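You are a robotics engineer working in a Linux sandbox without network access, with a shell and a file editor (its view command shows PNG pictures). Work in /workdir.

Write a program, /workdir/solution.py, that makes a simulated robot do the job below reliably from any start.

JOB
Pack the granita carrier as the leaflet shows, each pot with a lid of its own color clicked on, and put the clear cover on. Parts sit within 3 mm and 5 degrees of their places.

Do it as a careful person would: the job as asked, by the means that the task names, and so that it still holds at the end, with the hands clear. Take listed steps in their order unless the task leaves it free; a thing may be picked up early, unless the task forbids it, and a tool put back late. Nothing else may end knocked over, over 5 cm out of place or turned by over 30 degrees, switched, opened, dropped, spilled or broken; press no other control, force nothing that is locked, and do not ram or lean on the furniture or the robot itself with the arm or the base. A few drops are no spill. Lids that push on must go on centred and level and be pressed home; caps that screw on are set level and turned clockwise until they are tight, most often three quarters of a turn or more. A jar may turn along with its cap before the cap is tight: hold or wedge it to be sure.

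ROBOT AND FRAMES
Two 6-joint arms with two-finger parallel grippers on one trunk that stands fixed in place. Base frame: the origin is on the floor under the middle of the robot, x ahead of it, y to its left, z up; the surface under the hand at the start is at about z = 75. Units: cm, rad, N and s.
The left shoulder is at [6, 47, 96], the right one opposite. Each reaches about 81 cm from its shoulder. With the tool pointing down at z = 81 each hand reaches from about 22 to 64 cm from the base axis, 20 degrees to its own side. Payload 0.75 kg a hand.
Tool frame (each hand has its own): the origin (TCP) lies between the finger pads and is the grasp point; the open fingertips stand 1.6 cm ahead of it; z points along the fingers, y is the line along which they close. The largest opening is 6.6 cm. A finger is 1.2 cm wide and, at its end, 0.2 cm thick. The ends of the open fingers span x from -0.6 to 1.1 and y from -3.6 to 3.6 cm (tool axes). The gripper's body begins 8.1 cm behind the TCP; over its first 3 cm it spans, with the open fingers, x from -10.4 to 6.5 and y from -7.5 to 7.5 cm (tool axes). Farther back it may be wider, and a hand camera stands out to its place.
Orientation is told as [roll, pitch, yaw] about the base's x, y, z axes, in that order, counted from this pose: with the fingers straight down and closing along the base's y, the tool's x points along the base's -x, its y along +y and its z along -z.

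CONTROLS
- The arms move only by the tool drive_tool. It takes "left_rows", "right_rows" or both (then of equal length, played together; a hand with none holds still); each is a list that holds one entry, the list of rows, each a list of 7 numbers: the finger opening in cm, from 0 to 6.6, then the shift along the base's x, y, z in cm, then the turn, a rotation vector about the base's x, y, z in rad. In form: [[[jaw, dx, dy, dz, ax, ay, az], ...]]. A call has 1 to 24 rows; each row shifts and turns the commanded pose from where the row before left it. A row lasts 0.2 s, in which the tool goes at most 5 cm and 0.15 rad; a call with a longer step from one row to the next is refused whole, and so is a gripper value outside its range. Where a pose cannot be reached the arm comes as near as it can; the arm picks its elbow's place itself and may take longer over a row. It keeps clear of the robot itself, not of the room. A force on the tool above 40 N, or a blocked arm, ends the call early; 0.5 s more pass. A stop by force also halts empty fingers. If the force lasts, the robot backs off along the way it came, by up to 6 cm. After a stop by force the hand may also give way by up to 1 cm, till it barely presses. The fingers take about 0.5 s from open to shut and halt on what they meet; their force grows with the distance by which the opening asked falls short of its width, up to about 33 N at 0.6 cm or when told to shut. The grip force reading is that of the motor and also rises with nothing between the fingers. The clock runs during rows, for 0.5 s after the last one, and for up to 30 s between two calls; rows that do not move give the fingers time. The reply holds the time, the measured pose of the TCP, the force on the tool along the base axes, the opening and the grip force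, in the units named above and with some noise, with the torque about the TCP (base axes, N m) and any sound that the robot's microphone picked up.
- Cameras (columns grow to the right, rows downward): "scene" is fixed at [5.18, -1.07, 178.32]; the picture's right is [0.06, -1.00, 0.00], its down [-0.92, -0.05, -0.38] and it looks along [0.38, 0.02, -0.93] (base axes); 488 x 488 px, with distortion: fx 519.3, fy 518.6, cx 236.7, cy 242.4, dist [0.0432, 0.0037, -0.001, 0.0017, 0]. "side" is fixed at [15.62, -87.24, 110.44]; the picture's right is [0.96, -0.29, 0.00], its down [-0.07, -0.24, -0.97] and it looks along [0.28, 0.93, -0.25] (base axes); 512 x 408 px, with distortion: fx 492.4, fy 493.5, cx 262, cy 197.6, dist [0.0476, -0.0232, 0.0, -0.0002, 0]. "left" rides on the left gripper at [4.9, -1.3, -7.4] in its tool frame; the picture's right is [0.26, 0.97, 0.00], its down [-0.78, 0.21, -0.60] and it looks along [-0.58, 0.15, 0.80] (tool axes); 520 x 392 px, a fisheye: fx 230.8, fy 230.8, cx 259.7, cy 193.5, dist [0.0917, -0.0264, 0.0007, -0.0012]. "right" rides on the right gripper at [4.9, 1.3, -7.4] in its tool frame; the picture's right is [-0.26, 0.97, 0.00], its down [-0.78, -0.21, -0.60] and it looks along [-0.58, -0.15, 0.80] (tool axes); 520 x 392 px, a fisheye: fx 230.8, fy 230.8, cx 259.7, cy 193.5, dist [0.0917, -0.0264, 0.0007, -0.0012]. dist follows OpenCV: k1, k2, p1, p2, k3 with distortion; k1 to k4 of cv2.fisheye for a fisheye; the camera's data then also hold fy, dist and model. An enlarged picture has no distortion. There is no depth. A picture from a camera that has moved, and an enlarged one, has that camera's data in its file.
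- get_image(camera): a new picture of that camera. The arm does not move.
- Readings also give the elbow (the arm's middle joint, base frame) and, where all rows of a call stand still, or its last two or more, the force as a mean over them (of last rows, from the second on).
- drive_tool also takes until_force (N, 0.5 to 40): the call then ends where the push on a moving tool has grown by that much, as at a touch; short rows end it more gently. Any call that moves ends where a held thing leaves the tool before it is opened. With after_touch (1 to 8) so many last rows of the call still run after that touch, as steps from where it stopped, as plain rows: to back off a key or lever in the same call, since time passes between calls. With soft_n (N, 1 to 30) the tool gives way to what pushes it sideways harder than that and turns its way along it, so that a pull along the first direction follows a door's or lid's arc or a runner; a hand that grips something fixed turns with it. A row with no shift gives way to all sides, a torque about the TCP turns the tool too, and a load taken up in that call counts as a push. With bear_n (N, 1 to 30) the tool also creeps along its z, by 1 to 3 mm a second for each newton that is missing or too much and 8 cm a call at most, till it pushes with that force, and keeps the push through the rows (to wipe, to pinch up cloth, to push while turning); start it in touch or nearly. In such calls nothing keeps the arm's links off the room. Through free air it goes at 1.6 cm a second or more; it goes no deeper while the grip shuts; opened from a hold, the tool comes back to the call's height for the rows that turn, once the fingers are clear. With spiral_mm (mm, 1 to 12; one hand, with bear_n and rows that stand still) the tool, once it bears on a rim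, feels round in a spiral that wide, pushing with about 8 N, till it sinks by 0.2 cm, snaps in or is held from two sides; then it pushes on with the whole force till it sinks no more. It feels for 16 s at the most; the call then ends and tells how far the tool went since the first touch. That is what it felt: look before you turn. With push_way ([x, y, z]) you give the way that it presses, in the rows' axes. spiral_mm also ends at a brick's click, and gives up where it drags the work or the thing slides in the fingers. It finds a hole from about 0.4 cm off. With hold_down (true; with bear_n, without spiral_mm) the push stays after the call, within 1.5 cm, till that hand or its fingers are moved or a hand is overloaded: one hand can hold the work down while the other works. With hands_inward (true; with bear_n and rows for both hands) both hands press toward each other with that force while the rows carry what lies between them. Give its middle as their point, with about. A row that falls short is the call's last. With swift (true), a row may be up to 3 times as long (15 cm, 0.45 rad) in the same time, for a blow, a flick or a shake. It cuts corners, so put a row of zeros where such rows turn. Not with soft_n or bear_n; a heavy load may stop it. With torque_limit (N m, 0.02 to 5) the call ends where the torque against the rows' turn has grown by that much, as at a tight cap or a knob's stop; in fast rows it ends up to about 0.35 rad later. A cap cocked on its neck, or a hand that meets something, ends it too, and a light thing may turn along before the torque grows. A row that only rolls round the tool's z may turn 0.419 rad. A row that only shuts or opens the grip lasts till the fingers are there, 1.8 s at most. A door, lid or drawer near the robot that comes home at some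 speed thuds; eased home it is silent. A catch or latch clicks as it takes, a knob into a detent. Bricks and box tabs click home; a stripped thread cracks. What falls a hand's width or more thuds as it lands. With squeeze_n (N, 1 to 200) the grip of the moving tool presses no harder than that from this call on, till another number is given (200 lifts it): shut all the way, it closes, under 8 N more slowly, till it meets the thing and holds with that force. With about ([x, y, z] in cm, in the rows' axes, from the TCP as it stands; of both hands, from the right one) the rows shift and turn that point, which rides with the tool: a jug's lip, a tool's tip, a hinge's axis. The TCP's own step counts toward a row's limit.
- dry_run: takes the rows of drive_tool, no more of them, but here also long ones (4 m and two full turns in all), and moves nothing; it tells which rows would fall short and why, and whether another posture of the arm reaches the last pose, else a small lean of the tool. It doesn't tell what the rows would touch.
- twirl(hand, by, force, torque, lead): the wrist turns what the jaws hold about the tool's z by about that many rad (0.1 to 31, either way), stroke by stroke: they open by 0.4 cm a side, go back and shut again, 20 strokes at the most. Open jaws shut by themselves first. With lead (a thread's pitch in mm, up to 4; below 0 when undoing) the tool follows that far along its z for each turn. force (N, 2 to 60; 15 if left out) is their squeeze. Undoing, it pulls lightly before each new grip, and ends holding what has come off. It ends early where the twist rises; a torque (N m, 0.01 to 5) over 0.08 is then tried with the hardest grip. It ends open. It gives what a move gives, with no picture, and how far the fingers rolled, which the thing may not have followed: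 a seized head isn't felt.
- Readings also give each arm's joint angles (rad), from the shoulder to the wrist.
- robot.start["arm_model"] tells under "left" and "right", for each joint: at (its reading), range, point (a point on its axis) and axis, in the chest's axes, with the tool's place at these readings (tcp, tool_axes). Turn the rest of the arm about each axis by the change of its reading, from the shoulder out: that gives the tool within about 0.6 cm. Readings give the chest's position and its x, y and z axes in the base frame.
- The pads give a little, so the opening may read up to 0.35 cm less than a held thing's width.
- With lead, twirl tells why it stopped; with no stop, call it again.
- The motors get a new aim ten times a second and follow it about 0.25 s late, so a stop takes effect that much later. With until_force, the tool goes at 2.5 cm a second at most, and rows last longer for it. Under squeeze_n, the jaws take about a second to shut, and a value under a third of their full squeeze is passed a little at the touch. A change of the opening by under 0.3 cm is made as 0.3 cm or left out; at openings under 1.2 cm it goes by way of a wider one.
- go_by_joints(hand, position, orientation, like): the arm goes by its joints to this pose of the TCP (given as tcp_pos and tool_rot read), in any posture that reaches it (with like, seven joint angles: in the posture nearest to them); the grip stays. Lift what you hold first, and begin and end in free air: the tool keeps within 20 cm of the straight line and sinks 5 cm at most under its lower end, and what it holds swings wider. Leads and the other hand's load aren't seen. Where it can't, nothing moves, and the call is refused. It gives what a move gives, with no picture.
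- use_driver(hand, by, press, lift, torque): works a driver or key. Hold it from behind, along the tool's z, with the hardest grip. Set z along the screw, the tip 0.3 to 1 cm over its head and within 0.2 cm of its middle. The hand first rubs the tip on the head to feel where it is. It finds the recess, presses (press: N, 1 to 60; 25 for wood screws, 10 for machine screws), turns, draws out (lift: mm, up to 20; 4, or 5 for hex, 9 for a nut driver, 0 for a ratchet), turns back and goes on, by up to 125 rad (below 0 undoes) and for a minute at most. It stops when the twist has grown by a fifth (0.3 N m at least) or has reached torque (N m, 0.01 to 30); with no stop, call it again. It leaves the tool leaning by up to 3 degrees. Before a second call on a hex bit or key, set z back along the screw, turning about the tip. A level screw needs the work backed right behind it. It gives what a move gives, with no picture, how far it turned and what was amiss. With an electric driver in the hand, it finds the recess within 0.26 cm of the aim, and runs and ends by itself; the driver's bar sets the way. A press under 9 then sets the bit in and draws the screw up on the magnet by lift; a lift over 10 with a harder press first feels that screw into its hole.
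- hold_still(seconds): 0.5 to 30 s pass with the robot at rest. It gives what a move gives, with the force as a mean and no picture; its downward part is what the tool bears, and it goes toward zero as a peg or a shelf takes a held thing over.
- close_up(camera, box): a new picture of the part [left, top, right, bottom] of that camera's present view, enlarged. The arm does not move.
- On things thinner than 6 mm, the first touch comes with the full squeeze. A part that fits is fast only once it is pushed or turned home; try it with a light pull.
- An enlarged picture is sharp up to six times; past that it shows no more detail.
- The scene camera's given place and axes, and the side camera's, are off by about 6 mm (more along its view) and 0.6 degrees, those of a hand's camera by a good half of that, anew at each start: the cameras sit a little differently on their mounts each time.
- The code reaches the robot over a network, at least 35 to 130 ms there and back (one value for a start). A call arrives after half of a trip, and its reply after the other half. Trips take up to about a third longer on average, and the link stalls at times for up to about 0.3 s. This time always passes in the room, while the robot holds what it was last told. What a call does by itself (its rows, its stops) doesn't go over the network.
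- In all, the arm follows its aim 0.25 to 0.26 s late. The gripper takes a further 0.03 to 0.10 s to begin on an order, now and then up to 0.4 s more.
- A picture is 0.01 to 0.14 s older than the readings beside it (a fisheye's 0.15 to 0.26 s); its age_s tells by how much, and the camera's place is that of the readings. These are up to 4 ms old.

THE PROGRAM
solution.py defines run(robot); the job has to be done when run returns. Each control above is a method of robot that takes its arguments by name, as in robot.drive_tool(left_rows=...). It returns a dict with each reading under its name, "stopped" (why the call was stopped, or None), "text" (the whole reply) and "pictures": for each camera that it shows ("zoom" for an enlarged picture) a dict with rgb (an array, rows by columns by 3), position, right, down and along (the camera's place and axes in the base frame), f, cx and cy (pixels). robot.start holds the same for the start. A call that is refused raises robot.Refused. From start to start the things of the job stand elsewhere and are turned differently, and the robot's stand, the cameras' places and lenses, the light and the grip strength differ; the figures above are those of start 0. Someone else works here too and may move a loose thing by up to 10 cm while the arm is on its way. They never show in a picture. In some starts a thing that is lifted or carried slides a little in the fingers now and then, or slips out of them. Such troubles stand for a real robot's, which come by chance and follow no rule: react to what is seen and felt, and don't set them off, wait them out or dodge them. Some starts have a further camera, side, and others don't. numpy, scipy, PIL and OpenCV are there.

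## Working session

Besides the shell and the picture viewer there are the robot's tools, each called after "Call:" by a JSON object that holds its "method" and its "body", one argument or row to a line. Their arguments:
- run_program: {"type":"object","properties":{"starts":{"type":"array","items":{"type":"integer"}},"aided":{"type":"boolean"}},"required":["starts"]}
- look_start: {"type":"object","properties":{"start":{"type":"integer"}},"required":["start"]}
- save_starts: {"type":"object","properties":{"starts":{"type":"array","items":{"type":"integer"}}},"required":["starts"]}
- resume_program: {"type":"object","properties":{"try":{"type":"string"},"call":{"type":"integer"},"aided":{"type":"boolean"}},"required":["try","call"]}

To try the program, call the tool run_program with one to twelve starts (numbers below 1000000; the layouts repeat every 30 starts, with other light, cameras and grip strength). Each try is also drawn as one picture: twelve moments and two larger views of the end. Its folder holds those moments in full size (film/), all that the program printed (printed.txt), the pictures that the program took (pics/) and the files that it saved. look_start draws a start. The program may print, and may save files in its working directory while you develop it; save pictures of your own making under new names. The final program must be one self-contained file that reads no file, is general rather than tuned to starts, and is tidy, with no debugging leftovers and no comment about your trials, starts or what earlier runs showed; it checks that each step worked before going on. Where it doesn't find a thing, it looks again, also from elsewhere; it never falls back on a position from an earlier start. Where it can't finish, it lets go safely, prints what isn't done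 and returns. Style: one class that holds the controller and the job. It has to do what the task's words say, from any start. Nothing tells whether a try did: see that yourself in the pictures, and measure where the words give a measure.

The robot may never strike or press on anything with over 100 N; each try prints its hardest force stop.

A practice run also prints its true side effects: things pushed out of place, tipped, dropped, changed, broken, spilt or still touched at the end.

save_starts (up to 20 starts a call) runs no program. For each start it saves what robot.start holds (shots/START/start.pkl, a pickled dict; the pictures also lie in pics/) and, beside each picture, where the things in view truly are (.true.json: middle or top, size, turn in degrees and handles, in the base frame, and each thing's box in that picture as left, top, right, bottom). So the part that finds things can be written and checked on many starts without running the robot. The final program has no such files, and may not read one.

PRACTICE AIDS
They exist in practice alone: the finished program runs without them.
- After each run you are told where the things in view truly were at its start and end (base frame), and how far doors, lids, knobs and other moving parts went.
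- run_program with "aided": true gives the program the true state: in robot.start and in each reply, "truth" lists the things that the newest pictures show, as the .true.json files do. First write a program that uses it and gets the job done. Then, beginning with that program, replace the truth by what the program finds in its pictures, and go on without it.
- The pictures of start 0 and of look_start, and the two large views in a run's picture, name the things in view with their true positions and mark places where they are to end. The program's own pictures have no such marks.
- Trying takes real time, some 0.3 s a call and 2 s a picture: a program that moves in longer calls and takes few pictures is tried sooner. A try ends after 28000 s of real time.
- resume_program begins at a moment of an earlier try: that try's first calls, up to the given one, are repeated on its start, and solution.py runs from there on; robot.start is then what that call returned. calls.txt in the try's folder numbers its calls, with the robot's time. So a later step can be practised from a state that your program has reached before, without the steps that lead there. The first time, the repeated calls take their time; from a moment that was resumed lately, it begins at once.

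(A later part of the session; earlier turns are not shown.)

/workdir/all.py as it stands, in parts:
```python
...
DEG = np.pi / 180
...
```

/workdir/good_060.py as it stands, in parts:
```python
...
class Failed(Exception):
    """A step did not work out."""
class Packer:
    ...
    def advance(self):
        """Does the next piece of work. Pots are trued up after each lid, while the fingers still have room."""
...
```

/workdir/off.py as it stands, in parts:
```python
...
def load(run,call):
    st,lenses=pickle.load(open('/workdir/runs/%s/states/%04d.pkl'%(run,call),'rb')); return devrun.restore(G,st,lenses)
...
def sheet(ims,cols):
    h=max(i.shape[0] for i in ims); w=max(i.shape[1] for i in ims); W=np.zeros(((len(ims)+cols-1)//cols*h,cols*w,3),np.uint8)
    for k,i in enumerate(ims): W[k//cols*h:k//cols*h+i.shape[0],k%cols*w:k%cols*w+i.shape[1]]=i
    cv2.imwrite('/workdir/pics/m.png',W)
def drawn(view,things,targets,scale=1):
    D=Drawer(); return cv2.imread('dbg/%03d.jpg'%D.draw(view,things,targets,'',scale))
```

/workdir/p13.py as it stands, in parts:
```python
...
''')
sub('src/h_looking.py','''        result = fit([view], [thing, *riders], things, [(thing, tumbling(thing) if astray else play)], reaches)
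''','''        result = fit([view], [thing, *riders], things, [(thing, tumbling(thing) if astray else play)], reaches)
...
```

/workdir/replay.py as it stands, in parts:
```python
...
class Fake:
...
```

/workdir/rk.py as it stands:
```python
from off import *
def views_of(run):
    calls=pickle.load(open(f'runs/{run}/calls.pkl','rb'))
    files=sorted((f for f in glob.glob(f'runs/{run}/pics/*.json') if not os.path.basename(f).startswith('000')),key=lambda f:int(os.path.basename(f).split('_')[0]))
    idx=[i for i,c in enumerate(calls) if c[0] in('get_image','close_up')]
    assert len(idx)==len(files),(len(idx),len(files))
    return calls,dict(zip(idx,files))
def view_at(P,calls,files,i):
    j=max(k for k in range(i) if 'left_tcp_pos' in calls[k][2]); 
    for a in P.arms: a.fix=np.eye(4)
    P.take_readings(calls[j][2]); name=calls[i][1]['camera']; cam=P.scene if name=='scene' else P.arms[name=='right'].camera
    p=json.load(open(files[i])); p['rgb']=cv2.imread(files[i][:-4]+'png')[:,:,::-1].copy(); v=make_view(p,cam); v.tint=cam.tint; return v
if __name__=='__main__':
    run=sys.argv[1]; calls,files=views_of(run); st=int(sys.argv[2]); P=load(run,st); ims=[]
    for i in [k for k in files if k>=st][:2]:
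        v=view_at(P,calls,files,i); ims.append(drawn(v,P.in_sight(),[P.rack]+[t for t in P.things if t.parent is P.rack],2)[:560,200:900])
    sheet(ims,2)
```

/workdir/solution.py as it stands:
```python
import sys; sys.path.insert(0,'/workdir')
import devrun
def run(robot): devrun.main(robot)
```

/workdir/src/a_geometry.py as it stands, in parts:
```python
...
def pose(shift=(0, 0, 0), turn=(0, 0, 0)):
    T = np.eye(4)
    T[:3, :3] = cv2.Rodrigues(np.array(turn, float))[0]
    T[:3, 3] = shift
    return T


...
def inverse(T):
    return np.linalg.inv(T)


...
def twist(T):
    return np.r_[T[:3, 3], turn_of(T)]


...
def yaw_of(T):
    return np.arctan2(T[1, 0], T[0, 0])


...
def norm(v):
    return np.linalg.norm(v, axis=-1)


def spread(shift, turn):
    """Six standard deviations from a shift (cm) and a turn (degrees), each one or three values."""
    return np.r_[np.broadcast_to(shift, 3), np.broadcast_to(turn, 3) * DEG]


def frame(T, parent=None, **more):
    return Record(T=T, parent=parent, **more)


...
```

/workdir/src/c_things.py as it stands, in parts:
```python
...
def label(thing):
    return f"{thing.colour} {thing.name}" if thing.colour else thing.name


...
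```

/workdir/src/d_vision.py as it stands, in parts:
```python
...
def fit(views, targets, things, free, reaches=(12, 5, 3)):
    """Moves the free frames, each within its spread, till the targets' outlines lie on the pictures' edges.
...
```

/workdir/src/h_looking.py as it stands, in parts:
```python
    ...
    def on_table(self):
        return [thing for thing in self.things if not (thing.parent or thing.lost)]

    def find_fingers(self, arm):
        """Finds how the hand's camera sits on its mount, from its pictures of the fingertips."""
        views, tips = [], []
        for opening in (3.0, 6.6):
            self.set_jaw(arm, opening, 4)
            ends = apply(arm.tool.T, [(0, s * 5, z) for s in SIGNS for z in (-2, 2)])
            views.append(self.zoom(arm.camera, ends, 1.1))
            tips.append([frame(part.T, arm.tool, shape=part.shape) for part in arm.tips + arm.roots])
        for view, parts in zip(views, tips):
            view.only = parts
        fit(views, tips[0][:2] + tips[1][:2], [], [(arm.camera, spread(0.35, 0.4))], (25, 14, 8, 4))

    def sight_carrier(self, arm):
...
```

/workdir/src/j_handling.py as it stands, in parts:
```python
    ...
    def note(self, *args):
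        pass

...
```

Call:
{"method": "run_program", "body": {
  "starts": [180]
}}

```text
start 180: the program ran to its end; ended at 1889 s after 1082 calls; force stops 4, the hardest at 40 N; side effects: none; picture: runs/062_start180/film.png
truly, at the start (base frame, cm): carrier base middle [52.5, -5.1, 77.1], turned -99.0 degrees; long divider middle [38.1, -2.7, 77.8], turned -92.0 degrees; short divider middle [33.5, 4.1, 77.8], turned -92.0 degrees; freezer pack middle [40.1, -21.9, 78.1], turned -3.0 degrees; short divider middle [33.1, -9.1, 77.8], turned -92.0 degrees; freezer pack middle [55.3, -22.1, 78.1], turned -1.0 degrees; spoon packet middle [28.3, -17.0, 77.8], turned -97.0 degrees; granita pot middle [49.7, 24.2, 77.7], turned -93.0 degrees; granita pot middle [62.3, 16.7, 77.7], turned 164.0 degrees; granita pot middle [53.9, 38.8, 77.7], turned -65.0 degrees; granita pot middle [52.1, 17.1, 77.7], turned -83.0 degrees; granita pot middle [56.8, 26.6, 77.7], turned 162.0 degrees; granita pot middle [70.5, 21.2, 77.7], turned 48.0 degrees; carrier cover middle [44.7, -34.5, 79.3], turned -2.0 degrees; pot lid middle [42.4, 39.1, 75.8], turned -5.0 degrees; pot lid middle [30.5, 17.9, 75.8], turned -89.0 degrees
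truly, at the end (base frame, cm): carrier base middle [53.2, -0.4, 77.1], turned -103.0 degrees; long divider middle [52.1, -0.1, 77.6], turned -103.0 degrees; short divider middle [51.4, -3.0, 77.6], turned 167.0 degrees; freezer pack middle [54.2, 10.0, 79.1], turned 167.0 degrees; short divider middle [52.8, 2.8, 77.6], turned -13.0 degrees; freezer pack middle [50.0, -10.0, 79.1], turned -13.0 degrees; spoon packet middle [59.1, -1.7, 78.8], turned 77.0 degrees; granita pot middle [49.2, 0.7, 78.7], turned -75.0 degrees; granita pot middle [55.0, -0.8, 78.7], turned 71.0 degrees; granita pot middle [50.6, 6.3, 78.7], turned -110.0 degrees; granita pot middle [53.7, -6.7, 78.7], turned -137.0 degrees; granita pot middle [56.4, 5.1, 78.7], turned -58.0 degrees; granita pot middle [47.7, -5.3, 78.7], turned -111.0 degrees; carrier cover middle [35.8, -33.2, 79.3], turned -2.0 degrees; pot lid middle [42.4, 39.1, 75.8], turned -5.0 degrees; pot lid middle [55.0, -0.8, 81.7], turned -122.0 degrees
Gave up: the fingers met something beside the red lid. Not packed: red lid, yellow lid, yellow lid, green lid, cover.
```

```bash
cd /workdir; cp good_060.py solution.py; grep -n -E "FAILED|STOP|END" runs/062_start180/log.txt | cut -c1-200; awk '/PACK step 5/{f=1} f' runs/062_start180/log.txt | grep -v -E "seek" | cut -c1-200 | grep -B7 "met something" | head -70
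```

```text
174: 217 FAILED the spoon packet seems to have been moved
179: 225 FAILED the freezer pack seems to have been moved
229: 283 FAILED the cover seems to have been moved
380: 455 FAILED the red pot seems to have been moved
385: 462 FAILED the green pot is not where it was
390: 469 FAILED the yellow pot seems to have been moved
477: 575    STOP stopped in row 3 (left hand): the force on the tool passed its limit at 40 N (the readings are from after the stop); the commanded pose is now the measured one
478: 575 FAILED the left arm was stopped on its way: stopped in row 3 (left hand): the force on the tool passed its limit at 40 N (the readings are from after the stop); the commanded pose is now the 
479: 577    STOP stopped in row 3 (left hand): the force on the tool passed its limit at 40 N (the readings are from after the stop); the commanded pose is now the measured one
480: 578    STOP stopped (left hand): the force on the tool passed its limit at 40 N (the readings are from after the stop); the commanded pose is now the measured one
485: 583 FAILED the red pot is not where it was
562: 687 FAILED the yellow pot did not go into place
630: 772 FAILED the green pot is not where it was
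636: 782 FAILED the yellow lid seems to have been moved
641: 789 FAILED the green pot is not where it was
656: 807 FAILED the green pot is not where it was
744: 913 FAILED the green lid seems to have been moved
752: 925 FAILED the red lid is not where it was
804: 985 FAILED the yellow lid seems to have been moved
811: 994 FAILED the red lid is not where it was
821:1007 FAILED the fingers met something beside the red lid
835:1023 FAILED the red lid is not where it was
843:1034 FAILED the red lid is not where it was
851:1045 FAILED the red lid is not where it was
868:1064 FAILED the fingers met something beside the red lid
879:1079    STOP stopped in row 2 (left hand): the force on the tool passed its limit at 40 N (the readings are from after the stop); the commanded pose is now the measured one
881:1079 FAILED the fingers met something beside the red lid
882:1082 END t 1519
1000   show [154]
1000 REVIEW [0.87 1.   1.  ] [ 60.14  19.24  10.2    2.29 103.26  57.76]
1000 leg red lid left 15.00 12.99 [48.  19.6 75. ]
1003   obs [155] share [0.83] n [29] fix [ 0.01 -0.16 13.21 -0.1   0.04 -0.01] lid [-0.22  2.5  -0.    0.   -0.    0.  ] w 6.56
1005   obs [156] share [0.93] n [37] fix [-0.01  0.07 14.19 -0.21  0.13 -0.01] lid [ 0.1  -1.15 -0.    0.   -0.    0.  ] w 6.56
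1006 nudge False [-0.57 -0.77 -7.  ] [-1.66 -2.26 -7.  ] [ 0.18 -0.35 -6.97]
1007 nudge False [-0.71 -0.49 -7.  ] [-0.71 -0.49 -7.  ] [ 1.04 -0.34  0.12]
1007 FAILED the fingers met something beside the red lid
--
1058   show [165]
1058 REVIEW [0.88 1.   1.  ] [ 60.1   19.21  10.33   2.11 103.06  58.38]
1058 leg red lid left 0.00 33.86 [48.  19.6 75. ]
1060   obs [166] share [1.] n [32] fix [ 0.71 -0.16 11.78  0.03  0.04 -0.01] lid [-11.39   2.55  -0.     0.     0.     0.  ] w 6.56
1062   obs [167] share [0.89] n [34] fix [ 0.02  0.01 12.61 -0.03 -0.14  0.01] lid [-0.28 -0.18 -0.    0.    0.   -0.  ] w 6.56
1063 nudge False [-0.09 -0.64 -7.  ] [ 4.44 -4.38 -4.86] [-0.03 -1.27 -7.19]
1064 nudge False [-0.07  0.38 -7.  ] [-3.48  5.62 -9.05] [ 0.71 -0.19 -0.39]
1064 FAILED the fingers met something beside the red lid
--
1073   obs [169] share [0.37] n [13] fix [-0.43 -0.12  0.59 -0.02  0.    0.01] lid [ 6.8   1.96 -0.    0.    0.   -0.  ] w 6.56
1075   obs [170] share [0.79] n [30] fix [-0.05  0.01 14.15 -0.19  0.11 -0.01] lid [ 0.78 -0.21 -0.    0.   -0.    0.  ] w 6.56
1076 nudge False [-0.8   0.22 -7.  ] [-6.93  1.58 -9.16] [-0.46  0.39 -7.96]
1077 nudge False [-0.43 -0.09 -7.  ] [-0.43 -0.09 -7.  ] [-0.93  0.7  -7.2 ]
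1078 nudge False [ 0.32 -0.65 -7.  ] [ 5.44 -3.57 -4.98] [ 0.38  0.08 -3.26]
1079    STOP stopped in row 2 (left hand): the force on the tool passed its limit at 40 N (the readings are from after the stop); the commanded pose is now the measured one
1079 nudge False [ 0.01 -0.72 -7.  ] [ 0.01 -0.72 -7.  ] [-0.34  0.18  0.13]
1079 FAILED the fingers met something beside the red lid
```

```bash
cd /workdir; uptime; sed -n 1,62p runs/062_start180/log.txt | grep -v -E "seek (red|green|yellow)" | cut -c1-160; grep -E " obs | leg " runs/062_start180/log.txt | awk '/ leg /{h=$0; sub(/.* leg /,"",h); next} {if (h ~ /left/) print substr(h,1,28), $0}' | cut -c1-190 | awk 'NR%2==0' | head -40
```

```text
 04:27:35 up 21:47,  0 users,  load average: 0.20, 0.40, 1.04
   0 PACK step 0 call 0 t 6
  12 seek carrier False 0.95 [53.22 -4.31] -98.98
  13 seek rack False 0.92 [38.73 -1.93] -91.48
  14 seek leaflet False 0.99 [ 65.88 -10.4 ] -87.36
  15 seek freezer pack False 0.87 [ 40.89 -21.08] -2.78
  16 seek freezer pack False 0.86 [ 56.05 -21.24] -0.16
  17 seek cover False 0.91 [ 45.53 -33.67] -1.65
  18 seek spoon packet False 0.95 [ 29.   -16.31] 82.93
  35 sighting 0.82
  37 sighting 0.91
  39 sighting 0.79
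  41 sighting 0.71
  43 sighting 0.71
  45 sighting 0.70
  47 sighting 0.83
  51 sighting 0.96
  53 sighting 0.96
  55 sighting 0.93
  57 sighting 0.88
  59 sighting 0.95
  61 sighting 0.94
  63 sighting 0.96
  68 seek carrier False 0.95 [52.72 -4.57] -98.90
  69 seek rack False 0.91 [38.23 -2.21] -91.41
  70 seek leaflet False 0.99 [ 65.39 -10.63] -87.29
  71 seek freezer pack False 0.87 [ 40.41 -21.35] -2.70
  72 seek freezer pack False 0.86 [ 55.57 -21.5 ] -0.08
  73 seek cover False 0.91 [ 45.07 -33.94] -1.53
  74 seek spoon packet False 0.94 [ 28.51 -16.6 ] 83.00
  86 PACK step 0 call 86 t 181
  86 leg long divider right 22.50 4.68 [51.63 -4.4  76.  ]
  88   obs [1] share [0.93 0.93] n [91 95] fix [-0.05 -0.01  0.98 -0.05 -0.07  0.  ] rack [-0.18  0.72 -0.   -0.    0.   -0.04] long  [-0.52  0.14  0.    0.8   
  90   obs [2] share [1. 1.] n [ 92 118] fix [ 0.01 -0.01  1.46  0.1  -0.   -0.  ] rack [-0.12 -0.12 -0.   -0.   -0.    0.02] long  [-0.31  0.19  0.    0.03  0.
  91 nudge True [-0.32  1.52 -7.  ] [ 1.04  6.13 -3.42] [-1.39  2.26 -7.27]
  92 nudge False [ 0.8  -0.29 -7.  ] [ 3.01 -1.32 -6.75] [ 0.41  0.75 -6.01]
  93 nudge False [ 0.47 -0.89 -7.  ] [ -2.92  -4.45 -10.68] [ 1.1  -2.2  -7.02]
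  94 nudge False [-0.4   0.88 -6.22] [-2.63  2.65 -6.22] [-1.34  1.68 -6.35]
  95 gripped [ 0.07 -0.11 -0.07] 0.28
short divider left 45.00 8.4  225   obs [31] share [0.69 0.75] n [56 54] fix [-0.01  0.45 10.   -0.23 -0.63  0.02] rack [ 7.25  0.27 -0.   -0.    0.    0.31] short [ 1.64  0.2   0.    0.65  
freezer pack left 30.00 4.80  362   obs [60] share [0.74] n [35] fix [ 0.08 -0.09  0.08 -0.08  0.12  0.  ] freez [ 1.48  1.26 -0.   -0.   -0.    0.04] w 3.84
freezer pack left 30.00 4.80  377   obs [64, 65, 66] share [0.94 0.87] n [161 926] fix [-1.47  3.55  9.83 -0.03  0.26  0.14] freez [-0.15 -0.06 -0.05 -0.03 -0.28  0.01] carri [ 0.03 -0.   -0
green pot left 22.50 9.92 [2  455   obs [83] share [0.8] n [37] fix [ 0.21  0.09 11.1  -0.05 -0.01 -0.02] pot [-3.37 -1.39 -0.    0.    0.    0.  ] w 6.56
green pot left 30.00 10.61 [  469   obs [85] share [0.89] n [40] fix [ 0.02  0.39 11.58 -0.15 -0.05  0.01] pot [-0.3  -6.26 -0.    0.    0.   -0.  ] w 6.56
green pot left 7.50 10.81 [2  493   obs [87] share [0.98] n [43] fix [-0.02  0.    9.83  0.05 -0.02  0.  ] pot [ 0.37 -0.03 -0.   -0.    0.   -0.  ] w 6.56
red pot left 45.00 7.46 [54.  543   obs [93] share [0.89] n [32] fix [-0.38  0.15  7.69 -0.06 -0.11 -0.01] pot [ 6.16 -2.42 -0.    0.    0.    0.  ] w 6.60
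red pot left 45.00 7.46 [54.  554   obs [95, 96] share [0.87 0.89] n [ 46 386] fix [-7.52  6.79  7.54  0.12  0.22  0.32] pot [-1.71 -0.53  0.13 -0.18  0.98  0.  ] carri [ 0.09  0.01 -0.   -0
red pot left 60.00 15.79 [ 2  591   obs [98] share [0.97] n [30] fix [-0.7   0.16  4.54  0.    0.07 -0.  ] pot [11.23 -2.61  0.    0.   -0.    0.  ] w 6.58
red pot left 60.00 15.79 [ 2  602   obs [100] share [0.81] n [34] fix [-0.  0.  0.  0.  0.  0.] pot [ 1.04 -0.5   0.7  -0.5  -1.95  0.  ] w 4.16
yellow pot left 37.50 17.69   644   obs [106] share [0.98] n [47] fix [-0.05  0.02  9.8   0.    0.08  0.01] pot [ 0.74 -0.39 -0.    0.   -0.   -0.  ] w 6.56
yellow pot left 45.52 19.82   695   obs [109] share [0.78] n [31] fix [ 0.  0.  0.  0. -0. -0.] pot [-1.36 -0.79  0.32 -0.38  0.77 -0.  ] w 4.24
yellow pot left 30.00 4.72 [  738   obs [115] share [0.98] n [45] fix [-0.   -0.03 11.31  0.08 -0.06 -0.02] pot [ 0.01  0.47 -0.   -0.    0.    0.  ] w 6.56
green pot left 0.00 12.04 [4  772   obs [118] share [0.18] n [5] fix [-0.11 -0.03 -0.07 -0.01  0.01 -0.  ] pot [ 1.75  0.56  0.    0.    0.   -0.  ] w 6.60
green pot left 45.00 15.94 [  782   obs [120] share [0.92] n [44] fix [ 0.02 -0.01  8.45 -0.16  0.16  0.01] pot [-0.36  0.17 -0.    0.   -0.   -0.  ] w 6.60
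green pot left 15.00 20.69 [  807   obs [122] share [0.13] n [5] fix [-0.06 -0.01  0.02  0.02 -0.04  0.  ] pot [ 0.89  0.12 -0.   -0.    0.   -0.  ] w 6.60
green pot left 30.00 25.97 [  816   obs [124] share [1.] n [45] fix [-0.   -0.01 10.99 -0.11  0.07  0.01] pot [ 0.03  0.16 -0.    0.   -0.   -0.  ] w 6.60
red lid left 37.50 8.21 [54.  913   obs [138] share [0.89] n [33] fix [-0.32 -0.17 13.03  0.29 -0.27 -0.  ] lid [ 5.16  2.69 -0.   -0.    0.    0.  ] w 6.56
red lid left 37.50 8.30 [54.  925   obs [141] share [0.26] n [11] fix [-0.01  0.02  0.14  0.05  0.    0.  ] lid [ 0.2 -0.4  0.  -0.  -0.  -0. ] w 6.56
red lid left 52.50 9.97 [47.  985   obs [151] share [0.93] n [39] fix [-0.02 -0.05  9.67  0.16 -0.01 -0.  ] lid [ 0.26  0.79 -0.   -0.    0.    0.  ] w 6.56
red lid left 15.00 12.99 [48 1003   obs [155] share [0.83] n [29] fix [ 0.01 -0.16 13.21 -0.1   0.04 -0.01] lid [-0.22  2.5  -0.    0.   -0.    0.  ] w 6.56
red lid left 0.00 17.57 [48. 1023   obs [158] share [0.29] n [11] fix [ 0.32 -0.26 -0.39 -0.02 -0.04 -0.  ] lid [-5.11  4.16  0.    0.    0.    0.  ] w 6.56
red lid left 15.00 21.56 [48 1034   obs [161] share [0.1] n [4] fix [-0.14 -0.16  0.51  0.01  0.    0.  ] lid [ 2.3  2.6 -0.  -0.   0.  -0. ] w 6.56
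red lid left 30.00 27.62 [48 1045   obs [164] share [0.29] n [12] fix [ 0.01  0.    1.2   0.   -0.02  0.01] lid [-0.1  -0.01 -0.   -0.    0.   -0.  ] w 6.56
red lid left 0.00 33.86 [48. 1062   obs [167] share [0.89] n [34] fix [ 0.02  0.01 12.61 -0.03 -0.14  0.01] lid [-0.28 -0.18 -0.    0.    0.   -0.  ] w 6.56
red lid left 15.00 40.83 [48 1075   obs [170] share [0.79] n [30] fix [-0.05  0.01 14.15 -0.19  0.11 -0.01] lid [ 0.78 -0.21 -0.    0.   -0.    0.  ] w 6.56
```

```bash
cd /workdir; cat > t81.py <<'EOF'
from off import *
import sys
run=sys.argv[1]
sts=[int(os.path.basename(f)[:4]) for f in sorted(glob.glob('runs/%s/states/*.pkl'%run))]
P=load(run,sts[1])
v,res=P.debug
print('carrier',v[:3]); 
for a,own in zip(P.arms,v[3:].reshape(2,12)): print(a.hand,own[:6]/DEG,own[6:9],own[9:]/DEG,len(a.sightings))
print(res)
print(P.carrier.T[:3,3],yaw_of(P.carrier.T)/DEG)
for t in P.on_table(): print(label(t),t.T[:2,3])
EOF
python3 t81.py 062_start180
```

```text
carrier [ 0.   -0.01  0.  ]
left [ 2.57 -2.4   2.28 -5.61 -0.35 -1.88] [-0.31  0.16 -0.91] [-0.13 -0.12 -0.01] 7
right [-0.85 -0.15  0.09  3.67 -1.34 -2.97] [ 0.02 -0.01  0.01] [-0.16 -0.18 -0.02] 7
[[ 3.59 -2.84 -1.4   0.45  2.26 -0.94]
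 [ 8.12  0.64 -0.8  -0.11 -0.08  0.01]
 [ 3.91 -0.49 -1.2  -1.58  0.49 -0.41]
 [-0.96 -0.42  1.87  0.08 -0.48 -0.73]
 [-1.93  0.37  1.47 -0.72  0.42 -0.16]
 [-4.43 -0.22  4.1   2.2  -2.05  1.6 ]
 [ 1.3  -1.13  0.09  2.1   0.83  1.07]
 [-0.07  1.08  1.53  0.43  0.03  0.18]
 [-0.27  1.27  0.27  0.03  0.02  0.2 ]
 [-0.06 -0.33 -0.68  0.11  0.4  -0.34]
 [ 0.24  0.03 -0.16  0.14  0.12  0.1 ]
 [ 0.62  0.4   0.02  0.71  0.27  0.21]
 [-0.24 -0.88 -0.16 -0.53 -0.23 -0.17]
 [-0.48 -0.35 -0.85  0.16  0.69  0.02]]
[52.72 -4.57 75.  ] -98.89950236813551
carrier [52.72 -4.57]
rack [38.23 -2.21]
leaflet [ 65.39 -10.63]
freezer pack [ 40.41 -21.35]
freezer pack [ 55.57 -21.5 ]
cover [ 45.07 -33.94]
spoon packet [ 28.51 -16.6 ]
red pot [62.31 17.39]
green pot [52.07 17.73]
yellow pot [56.72 27.28]
red pot [70.46 21.93]
green pot [53.68 39.49]
yellow pot [49.64 24.8 ]
red lid [32.8  27.39]
green lid [33.68 35.41]
yellow lid [42.   26.41]
red lid [30.42 18.34]
green lid [39.35 16.02]
yellow lid [42.18 39.72]
```

```bash
cd /workdir; cat > t82.py <<'EOF'
from off import *
from rk import views_of
import sys
U=np.array([10,10,10,57.3,57.3,57.3])
for d in sorted(glob.glob('runs/05[35]_start*'))+['runs/062_start180']:
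    run=d[5:]
    sts=[int(os.path.basename(f)[:4]) for f in sorted(glob.glob('runs/%s/states/*.pkl'%run))]
    P0,P=load(run,0),load(run,sts[1]); v,res=P.debug
    print(run[-3:],*[(twist(inverse(a0.camera.T)@a.camera.T)*U).round(1) for a0,a in zip(P0.arms,P.arms)], v[9:12].round(2), v[21:24].round(2), abs(res).max().round(1))
EOF
python3 t82.py; R=runs/062_start180/pics; ls $R/*.png | head -14 | xargs -n1 basename | tr '\n' ' '
```

```text
153 [ 1.3 -1.3  3.  -0.3  0.2 -0.1] [2.7 0.1 0.9 0.1 0.  0.3] [-0.01  0.02  0.02] [ 0.02 -0.02  0.  ] 1.7
157 [-2.3  2.9  5.1 -0.   0.2  0.2] [-0.8 -1.   2.4 -0.4 -0.3  0.4] [-0.01  0.02  0.  ] [-0.03  0.01  0.03] 2.2
158 [-0.6 -0.5 -5.6  0.4  0.  -0.1] [ 0.5 -0.9  0.  -0.3 -0.2  0.2] [-0.05  0.04  0.05] [-0.01  0.03  0.  ] 3.0
159 [ 5.4  1.9  5.2 -0.1  0.  -0.1] [ 1.3 -2.2  3.4 -0.   0.2  0. ] [0.02 0.02 0.02] [-0. -0. -0.] 2.2
160 [-2.4  2.3  0.2 -0.1  0.3  0.2] [-4.7  0.2  0.  -0.3 -0.1  0.1] [-0.01  0.02  0.01] [-0.01  0.01  0.02] 3.1
161 [-0.8  1.7 -1.1  0.2  0.1 -0.1] [ 1.7 -4.6  4.8  0.1 -0.2 -0. ] [0.   0.01 0.02] [ 0.02 -0.02  0.01] 1.8
162 [ 0.9  1.2 -1.1  0.2 -0.2  0.3] [-1.6  1.3  5.2  0.4  0.1  0.3] [-0.   -0.01  0.03] [-0.01  0.01  0.01] 2.3
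163 [ 0.1  1.3 -4.9  0.1  0.1 -0.2] [ 3.   2.5  4.6  0.1 -0.1 -0.1] [-0.01  0.02  0.02] [0.01 0.   0.02] 1.5
164 [-2.5  0.1  2.9  0.   0.1  0.3] [-0.1  2.   0.2  0.1 -0.1  0.2] [-0.01  0.01  0.03] [ 0.01 -0.01  0.  ] 2.1
165 [ 1.1  1.6  3.1  0.1  0.4 -0.1] [ 1.2  1.4 -1.4  0.1 -0.1  0.3] [-0.02  0.04  0.01] [-0.   -0.02 -0.01] 1.8
166 [-2.7 -2.3 -1.5 -0.1  0.2 -0.1] [ 2.8  0.5  3.9  0.1 -0.2  0.3] [0.   0.06 0.02] [ 0.03 -0.03  0.01] 1.6
167 [3.3 1.6 1.5 0.  0.  0. ] [-4.9 -0.1 -3.7 -0.  -0.5  0.2] [-0.    0.04  0.03] [ 0.03 -0.01 -0.  ] 1.9
168 [ 0.2 -2.9  1.6  0.3  0.2  0. ] [-0.5 -4.   0.   0.1  0.2  0.3] [0.01 0.01 0.01] [ 0.    0.03 -0.  ] 2.1
169 [ 2.8  2.6 -0.1 -0.1  0.2 -0.3] [-0.7 -1.5 -2.7 -0.1 -0.  -0. ] [-0.    0.06  0.02] [-0.    0.01  0.01] 2.2
170 [-1.  -0.2 -3.5  0.2  0.4 -0.1] [-3.2  2.2  5.1 -0.  -0.1  0.6] [-0.02  0.02  0.05] [0.   0.02 0.02] 1.6
171 [-2.9 -3.8  0.4  0.2  0.2 -0.2] [ 0.1  2.2  2.6 -0.2 -0.4  0.2] [-0.01  0.01  0.04] [ 0.01 -0.    0.01] 2.3
172 [ 1.2 -2.5  6.   0.1  0.3 -0.1] [ 0.4  2.9 -1.   0.1  0.1  0.3] [ 0.62  2.39 -1.02] [ 0.01 -0.02  0.  ] 34.7
173 [-1.   1.9  3.1 -0.2 -0.2 -0.2] [-2.2  5.3 -0.8 -0.1 -0.1 -0.2] [-0.02  0.02  0.03] [0.01 0.01 0.01] 1.7
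174 [ 1.2  2.3 -1.1  0.3  0.1  0.1] [-1.   1.8 -5.8 -0.1  0.4  0. ] [-0.02  0.03  0.02] [-0.02  0.01  0.01] 2.3
175 [0.6 0.2 5.4 0.1 0.2 0. ] [ 0.6  3.6 -1.9  0.2 -0.1  0.4] [0.01 0.06 0.01] [ 0.03 -0.01 -0.01] 1.6
176 [-2.5  0.6  3.7  0.3  0.1  0.4] [ 0.7 -2.8 -9.3 -0.4  0.   0.2] [-0.02  0.03  0.03] [-0.01  0.    0.01] 2.4
177 [-1.   1.9  1.1  0.1  0.3 -0.1] [-1.9 -2.2  0.8 -0.1 -0.1  0.1] [0.01 0.02 0.03] [-0.01 -0.01  0.01] 1.8
178 [-0.9 -0.5 -8.3  0.   0.3 -0.3] [ 0.5  1.1  0.1  0.1 -0.1 -0.1] [-0.    0.04  0.02] [ 0.01 -0.02  0.01] 1.4
179 [ 1.6  1.2 -0.1  0.1  0.2  0.2] [ 2.6 -0.5 -2.3  0.2 -0.2 -0.1] [-0.01  0.04  0.03] [0.01 0.02 0.01] 1.6
180 [  0.5 -11.5  20.9   0.1  -0.1   0.3] [ 2.7  2.1  1.8  0.  -0.2  0. ] [-0.31  0.16 -0.91] [ 0.02 -0.01  0.01] 8.1
000_left.png 000_right.png 000_scene.png 000_side.png 004_zoom.png 006_zoom.png 010_zoom.png 012_zoom.png 013_scene.png 014_zoom.png 015_zoom.png 017_zoom.png 018_zoom.png 019_zoom.png 
```

```bash
cd /workdir; grep -n -E "FAILED|PACK" runs/055_start172/log.txt | head -4; cat > t83.py <<'EOF'
from off import *
from rk import views_of, view_at
U=np.array([10,10,10,57.3,57.3,57.3])
def setup(run,k):
    P=load(run,0); calls,files=views_of(run); arm=P.arms[k]; views=[];tips=[]
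    idx=[i for i in files if calls[i][1]['camera']==arm.hand][:2]
    for i in idx:
        v=view_at(P,calls,files,i); views.append(v)
        tips.append([frame(part.T, arm.tool, shape=part.shape) for part in arm.tips + arm.roots]); v.only=tips[-1]
    return P,arm,views,tips
if __name__=='__main__':
    P,arm,views,tips=setup('062_start180',0); T0=arm.camera.T.copy()
    ims=[drawn(v,t,t[:2]) for v,t in zip(views,tips)]
    for reaches in ((25,),(14,),(8,),(4,)):
        r=fit(views, tips[0][:2] + tips[1][:2], [], [(arm.camera, spread(0.35, 0.4))], reaches)
        print(reaches,r.share,r.found,twist(inverse(T0)@arm.camera.T)*U)
    arm.camera.T=T0
    r=fit(views, tips[0][:2] + tips[1][:2], [], [(arm.camera, spread(0.35, 0.4))], (25,14,8,4)); print(r.share,r.found,twist(inverse(T0)@arm.camera.T)*U)
    ims+=[drawn(v,t,t[:2]) for v,t in zip(views,tips)]
    sheet(ims,2)
EOF
python3 t83.py; grep -n "^def fit" -A62 src/d_vision.py
```

```text
1:   0 PACK step 0 call 0 t 18
35:  68 FAILED the carrier has moved
36:  68 PACK step 0 call 68 t 532
89: 153 PACK step 0 call 153 t 1106
(25,) [0.02 0.38 0.12 0.23] [ 2. 37. 12. 23.] [ 1.44 -7.1  15.85  0.44 -0.34  1.11]
(14,) [0.06 0.57 0.18 0.64] [ 6. 55. 16. 54.] [  1.02 -10.86  21.03   0.03  -0.13   0.81]
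(8,) [0.05 0.58 0.23 0.68] [ 5. 52. 19. 52.] [  0.44 -11.69  21.56  -0.18   0.05   0.34]
(4,) [0.05 0.57 0.17 0.68] [ 5. 50. 14. 51.] [  0.26 -12.2   21.69  -0.4    0.14   0.3 ]
[0.06 0.57 0.21 0.68] [ 6. 50. 17. 51.] [  0.52 -11.5   20.93   0.07  -0.11   0.33]
162:def fit(views, targets, things, free, reaches=(12, 5, 3)):
163-    """Moves the free frames, each within its spread, till the targets' outlines lie on the pictures' edges.
164-
165-    Returns the information matrix of the frames and, per target, how much of its outline was found.
166-    """
167-    origins = [node.T.copy() for node, _ in free]
168-    prior = np.diag(np.concatenate([1 / np.maximum(sigma, 1e-5) ** 2 for _, sigma in free]))
169-    for reach in reaches:
170-        traces = [edges for view in views for thing in targets
171-                  if among(thing, view.only or things) and (edges := trace(view, thing, view.only or things, reach))]
172-        for width in np.geomspace(0.6 * reach, max(0.2 * reach, 0.7), 5):
173-            H = prior.copy()
174-            g = prior @ np.concatenate([twist(inverse(node.T) @ T) for (node, _), T in zip(free, origins)])
175-            for edges in traces:
176-                error, J = misfit(edges, free)
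177-                belief = edges.score * np.exp(-0.5 * (error / width) ** 2)
178-                belief /= belief.sum(1, keepdims=True) + 0.15
179-                weight = 1 / (1.0 + 0.5 * width ** 2)
180-                H += weight * J.T @ (J * belief.sum(1)[:, None])
181-                g += weight * J.T @ (belief * error).sum(1)
182-            step = np.linalg.solve(H, g).reshape(-1, 6)
183-            for (node, _), move in zip(free, step):
184-                node.T = node.T @ pose(move[:3], move[3:])
185-    tally = np.zeros((len(targets), 2))
186-    for edges in traces:
187-        close = (abs(misfit(edges, free)[0]) < edges.near) & (edges.score > 0)
188-        tally[[t is edges.thing for t in targets].index(True)] += close.any(1).sum(), len(close)
189-    return Record(information=H, found=tally[:, 0], share=tally[:, 0] / np.maximum(tally[:, 1], 1), traces=traces)
190-
```

View /workdir/pics/m.png

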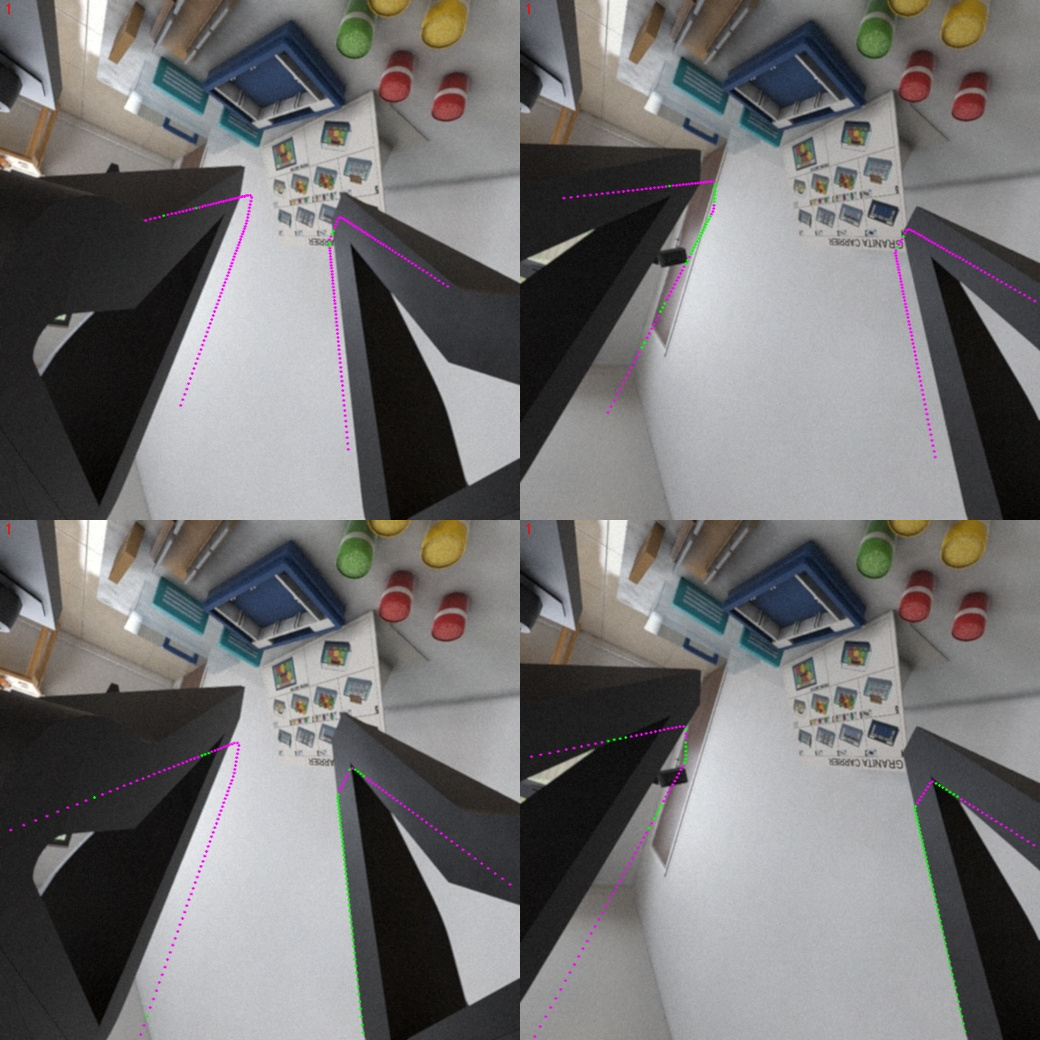

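```bash
cd /workdir; cat > t84.py <<'EOF'
from t83 import *
part=int(sys.argv[1])
runs=[d[5:] for d in sorted(glob.glob('runs/05[35]_start*'))+sorted(glob.glob('runs/04[6-9]_start*'))[::2]]+['062_start180']
rng=np.random.default_rng(part)
def search(arm,views,tips,good):
    targets, nominal, outcomes = tips[0][:2] + tips[1][:2], arm.camera.T, []
    for shift in itertools.product((0, -0.6, 0.6), repeat=2):
        arm.camera.T = nominal @ pose((*shift, 0))
        r=fit(views, targets, [], [(arm.camera, spread(0.35, 0.4))], (25, 14, 8, 4))
        outcomes.append((r.share.mean(), r.share.min(), arm.camera.T))
        if outcomes[-1][0] > good: break
    return max(outcomes,key=lambda o:o[0]),len(outcomes),outcomes[0]
for run in runs[part::2]:
    if not os.path.exists(f'runs/{run}/calls.pkl') or not os.path.exists(f'runs/{run}/states/0000.pkl'): continue
    line=run[-3:]
    for k in (0,1):
        P,arm,views,tips=setup(run,k); T0=arm.camera.T.copy()
        best,n,first=search(arm,views,tips,0.8); line+=' | %.2f %.2f n%d'%(best[0],best[1],n)
        if run[-3:]=='180': line+=str((twist(inverse(T0)@best[2])*U).round(1))
        d=rng.normal(size=3); arm.camera.T=best[2]@pose(d/norm(d)*1.1)
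        b,n,f=search(arm,views,tips,0.8); line+=' pert: first %.2f best %.2f n%d err %.1f'%(f[0],b[0],n,10*norm(gap(b[2],best[2])[:3]))
    print(line,flush=True)
EOF
(timeout 200 python3 t84.py 0 > o0.txt & timeout 200 python3 t84.py 1 > o1.txt; wait); cat o0.txt o1.txt
```

```text
153 | 0.96 0.93 n1 pert: first 0.96 best 0.96 n1 err 0.1 | 0.98 0.94 n1 pert: first 0.98 best 0.98 n1 err 0.0
158 | 0.94 0.85 n1 pert: first 0.94 best 0.94 n1 err 0.1 | 0.96 0.91 n1 pert: first 0.96 best 0.96 n1 err 0.1
160 | 0.98 0.95 n1 pert: first 0.66 best 0.98 n7 err 0.1 | 0.96 0.94 n1 pert: first 0.96 best 0.96 n1 err 0.1
162 | 0.91 0.77 n1 pert: first 0.76 best 0.91 n2 err 0.1 | 0.98 0.96 n1 pert: first 0.63 best 0.97 n4 err 0.0
164 | 0.93 0.88 n1 pert: first 0.93 best 0.93 n1 err 0.0 | 0.97 0.96 n1 pert: first 0.97 best 0.97 n1 err 0.0
166 | 0.95 0.90 n1 pert: first 0.66 best 0.95 n7 err 0.1 | 0.97 0.95 n1 pert: first 0.63 best 0.97 n4 err 0.0
168 | 0.96 0.92 n1 pert: first 0.59 best 0.96 n7 err 0.0 | 0.98 0.96 n1 pert: first 0.98 best 0.98 n1 err 0.0
170 | 0.91 0.69 n1 pert: first 0.73 best 0.91 n4 err 0.1 | 0.94 0.81 n1 pert: first 0.53 best 0.94 n2 err 0.0
172 | 0.92 0.80 n1 pert: first 0.42 best 0.93 n5 err 0.0 | 0.99 0.95 n1 pert: first 0.71 best 0.99 n2 err 0.0
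174 | 0.94 0.87 n1 pert: first 0.30 best 0.94 n7 err 0.1 | 0.96 0.91 n1 pert: first 0.24 best 0.96 n3 err 0.1
176 | 0.95 0.91 n1 pert: first 0.95 best 0.95 n1 err 0.0 | 0.97 0.96 n1 pert: first 0.97 best 0.97 n1 err 0.1
178 | 0.97 0.90 n1 pert: first 0.71 best 0.97 n2 err 0.0 | 0.99 0.97 n1 pert: first 0.73 best 0.99 n7 err 0.0
100 | 0.95 0.89 n1 pert: first 0.95 best 0.95 n1 err 0.0 | 0.97 0.95 n1 pert: first 0.97 best 0.97 n1 err 0.1
104 | 0.90 0.76 n1 pert: first 0.36 best 0.90 n2 err 0.1 | 0.97 0.95 n1 pert: first 0.97 best 0.97 n1 err 0.0
108 | 0.98 0.96 n1 pert: first 0.48 best 0.98 n7 err 0.0 | 0.98 0.94 n1 pert: first 0.98 best 0.98 n1 err 0.1
112 | 0.93 0.80 n1 pert: first 0.49 best 0.93 n2 err 0.0 | 0.99 0.98 n1 pert: first 0.66 best 0.99 n7 err 0.1
116 | 0.97 0.96 n1 pert: first 0.97 best 0.97 n1 err 0.1 | 0.98 0.96 n1 pert: first 0.98 best 0.98 n1 err 0.0
122 | 0.94 0.85 n1 pert: first 0.94 best 0.94 n1 err 0.0 | 0.98 0.97 n1 pert: first 0.98 best 0.98 n1 err 0.0
157 | 0.94 0.89 n1 pert: first 0.40 best 0.94 n2 err 0.0 | 0.98 0.97 n1 pert: first 0.76 best 0.98 n7 err 0.1
159 | 0.97 0.92 n1 pert: first 0.49 best 0.97 n8 err 0.0 | 0.98 0.93 n1 pert: first 0.63 best 0.98 n4 err 0.0
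161 | 0.93 0.80 n1 pert: first 0.30 best 0.93 n3 err 0.1 | 0.98 0.97 n1 pert: first 0.64 best 0.98 n4 err 0.0
163 | 0.94 0.89 n1 pert: first 0.63 best 0.94 n7 err 0.0 | 0.96 0.91 n1 pert: first 0.40 best 0.96 n2 err 0.0
165 | 0.98 0.96 n1 pert: first 0.44 best 0.98 n7 err 0.0 | 0.95 0.90 n1 pert: first 0.95 best 0.95 n1 err 0.0
167 | 0.95 0.89 n1 pert: first 0.95 best 0.95 n1 err 0.0 | 0.99 0.98 n1 pert: first 0.99 best 0.99 n1 err 0.1
169 | 0.91 0.78 n1 pert: first 0.91 best 0.91 n1 err 0.1 | 0.99 0.98 n1 pert: first 0.59 best 0.99 n3 err 0.0
171 | 0.97 0.94 n1 pert: first 0.45 best 0.97 n3 err 0.0 | 0.98 0.91 n1 pert: first 0.98 best 0.98 n1 err 0.0
173 | 0.98 0.97 n1 pert: first 0.44 best 0.98 n2 err 0.0 | 0.94 0.88 n1 pert: first 0.65 best 0.94 n2 err 0.0
175 | 0.97 0.95 n1 pert: first 0.97 best 0.97 n1 err 0.0 | 0.98 0.96 n1 pert: first 0.61 best 0.98 n3 err 0.0
177 | 0.97 0.92 n1 pert: first 0.97 best 0.97 n1 err 0.0 | 0.98 0.97 n1 pert: first 0.98 best 0.98 n1 err 0.0
179 | 0.96 0.92 n1 pert: first 0.96 best 0.96 n1 err 0.1 | 0.98 0.98 n1 pert: first 0.57 best 0.98 n2 err 0.1
102 | 0.91 0.76 n1 pert: first 0.51 best 0.91 n2 err 0.1 | 0.99 0.98 n1 pert: first 0.99 best 0.99 n1 err 0.1
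106 | 0.98 0.96 n1 pert: first 0.98 best 0.98 n1 err 0.1 | 0.98 0.95 n1 pert: first 0.63 best 0.98 n3 err 0.1
t98 | 0.88 0.68 n1 pert: first 0.88 best 0.88 n1 err 0.1 | 0.93 0.84 n1 pert: first 0.39 best 0.93 n2 err 0.0
110 | 0.97 0.90 n1 pert: first 0.97 best 0.97 n1 err 0.0 | 0.98 0.93 n1 pert: first 0.98 best 0.98 n1 err 0.0
114 | 0.93 0.86 n1 pert: first 0.93 best 0.93 n1 err 0.0 | 0.97 0.94 n1 pert: first 0.97 best 0.97 n1 err 0.0
118 | 0.90 0.82 n1 pert: first 0.52 best 0.90 n2 err 0.1 | 0.97 0.92 n1 pert: first 0.97 best 0.97 n1 err 0.1
180 | 0.99 0.97 n3[ 0.2  6.1 10.2 -0.1  0.2  0.1] pert: first 0.67 best 0.99 n4 err 0.0 | 0.98 0.96 n1[ 2.7  2.1  1.8  0.  -0.2  0. ] pert: first 0.98 best 0.98 n1 err 0.0
```

```bash
cd /workdir; python3 - <<'EOF'
def sub(f,a,b):
    s=open(f).read(); assert s.count(a)==1,(f,a,s.count(a)); open(f,'w').write(s.replace(a,b))
sub('src/h_looking.py','''        fit(views, tips[0][:2] + tips[1][:2], [], [(arm.camera, spread(0.35, 0.4))], (25, 14, 8, 4))
''','''        given, outcomes = arm.camera.T, []
        for shift in itertools.product((0, -0.6, 0.6), repeat=2):
            arm.camera.T = given @ pose((*shift, 0))
            result = fit(views, tips[0][:2] + tips[1][:2], [], [(arm.camera, spread(0.35, 0.4))], (25, 14, 8, 4))
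            outcomes.append((result.share.mean(), arm.camera.T))
            if result.share.mean() > 0.85:
                break
        share, arm.camera.T = max([(0.55, given), *outcomes], key=lambda outcome: outcome[0])
        self.note("fingers", share, len(outcomes))
        if arm.camera.T is given:
            raise Failed(f"the {arm.hand} hand's camera can't make out its fingertips")
''')
s=open('src/h_looking.py').read()
s=s.replace('''        share, arm.camera.T = max([(0.55, given), *outcomes], key=lambda outcome: outcome[0])
        self.note("fingers", share, len(outcomes))
''','''        arm.camera.T = max([(0.55, given), *outcomes], key=lambda outcome: outcome[0])[1]
''')
open('src/h_looking.py','w').write(s)
EOF
python3 build.py solution.py | tail -1; cp -r src src_v13; cp solution.py cand_v13.py; diff good_060.py solution.py
cat > t85.py <<'EOF'
from replay import *
for run in ('062_start180','055_start170'):
    P=load(run,0); T0=[a.camera.T.copy() for a in P.arms]; P.robot=Fake(run,0,12)
    try: P.advance()
    except Stop: pass
    print([twist(inverse(T)@a.camera.T).round(2) for T,a in zip(T0,P.arms)])
EOF
python3 t85.py
```

```text
lines 2052 long []
1300c1300,1309
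<         fit(views, tips[0][:2] + tips[1][:2], [], [(arm.camera, spread(0.35, 0.4))], (25, 14, 8, 4))
---
>         given, outcomes = arm.camera.T, []
>         for shift in itertools.product((0, -0.6, 0.6), repeat=2):
>             arm.camera.T = given @ pose((*shift, 0))
>             result = fit(views, tips[0][:2] + tips[1][:2], [], [(arm.camera, spread(0.35, 0.4))], (25, 14, 8, 4))
>             outcomes.append((result.share.mean(), arm.camera.T))
>             if result.share.mean() > 0.85:
>                 break
>         arm.camera.T = max([(0.55, given), *outcomes], key=lambda outcome: outcome[0])[1]
>         if arm.camera.T is given:
>             raise Failed(f"the {arm.hand} hand's camera can't make out its fingertips")
Traceback (most recent call last):
  File "/workdir/t85.py", line 4, in <module>
    try: P.advance()
         ~~~~~~~~~^^
  File "all.py", line 2031, in advance
    return self.prepare()
           ~~~~~~~~~~~~^^
  File "all.py", line 1822, in prepare
    self.scene = self.make_camera("scene")
                 ~~~~~~~~~~~~~~~~^^^^^^^^^
  File "all.py", line 988, in make_camera
    picture = self.robot.start["pictures"][name]
              ~~~~~~~~~~~~~~~~^^^^^^^^^^^^
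TypeError: 'function' object is not subscriptable
```

```bash
cd /workdir; sed -i "s/P.robot=Fake(run,0,12)/P.robot=Fake(run,0,12); P.robot.start={'pictures':pickle.load(open('runs\/%s\/states\/0000.pkl'%run,'rb'))[1]}/" t85.py; python3 t85.py; cmp solution.py cand_v13.py && echo same
```

```text
[array([ 0.02,  0.61,  1.02, -0.  ,  0.  ,  0.  ]), array([ 0.27,  0.21,  0.18,  0.  , -0.  ,  0.  ])]
[array([-0.1 , -0.02, -0.35,  0.  ,  0.01, -0.  ]), array([-0.32,  0.22,  0.51, -0.  , -0.  ,  0.01])]
same
```

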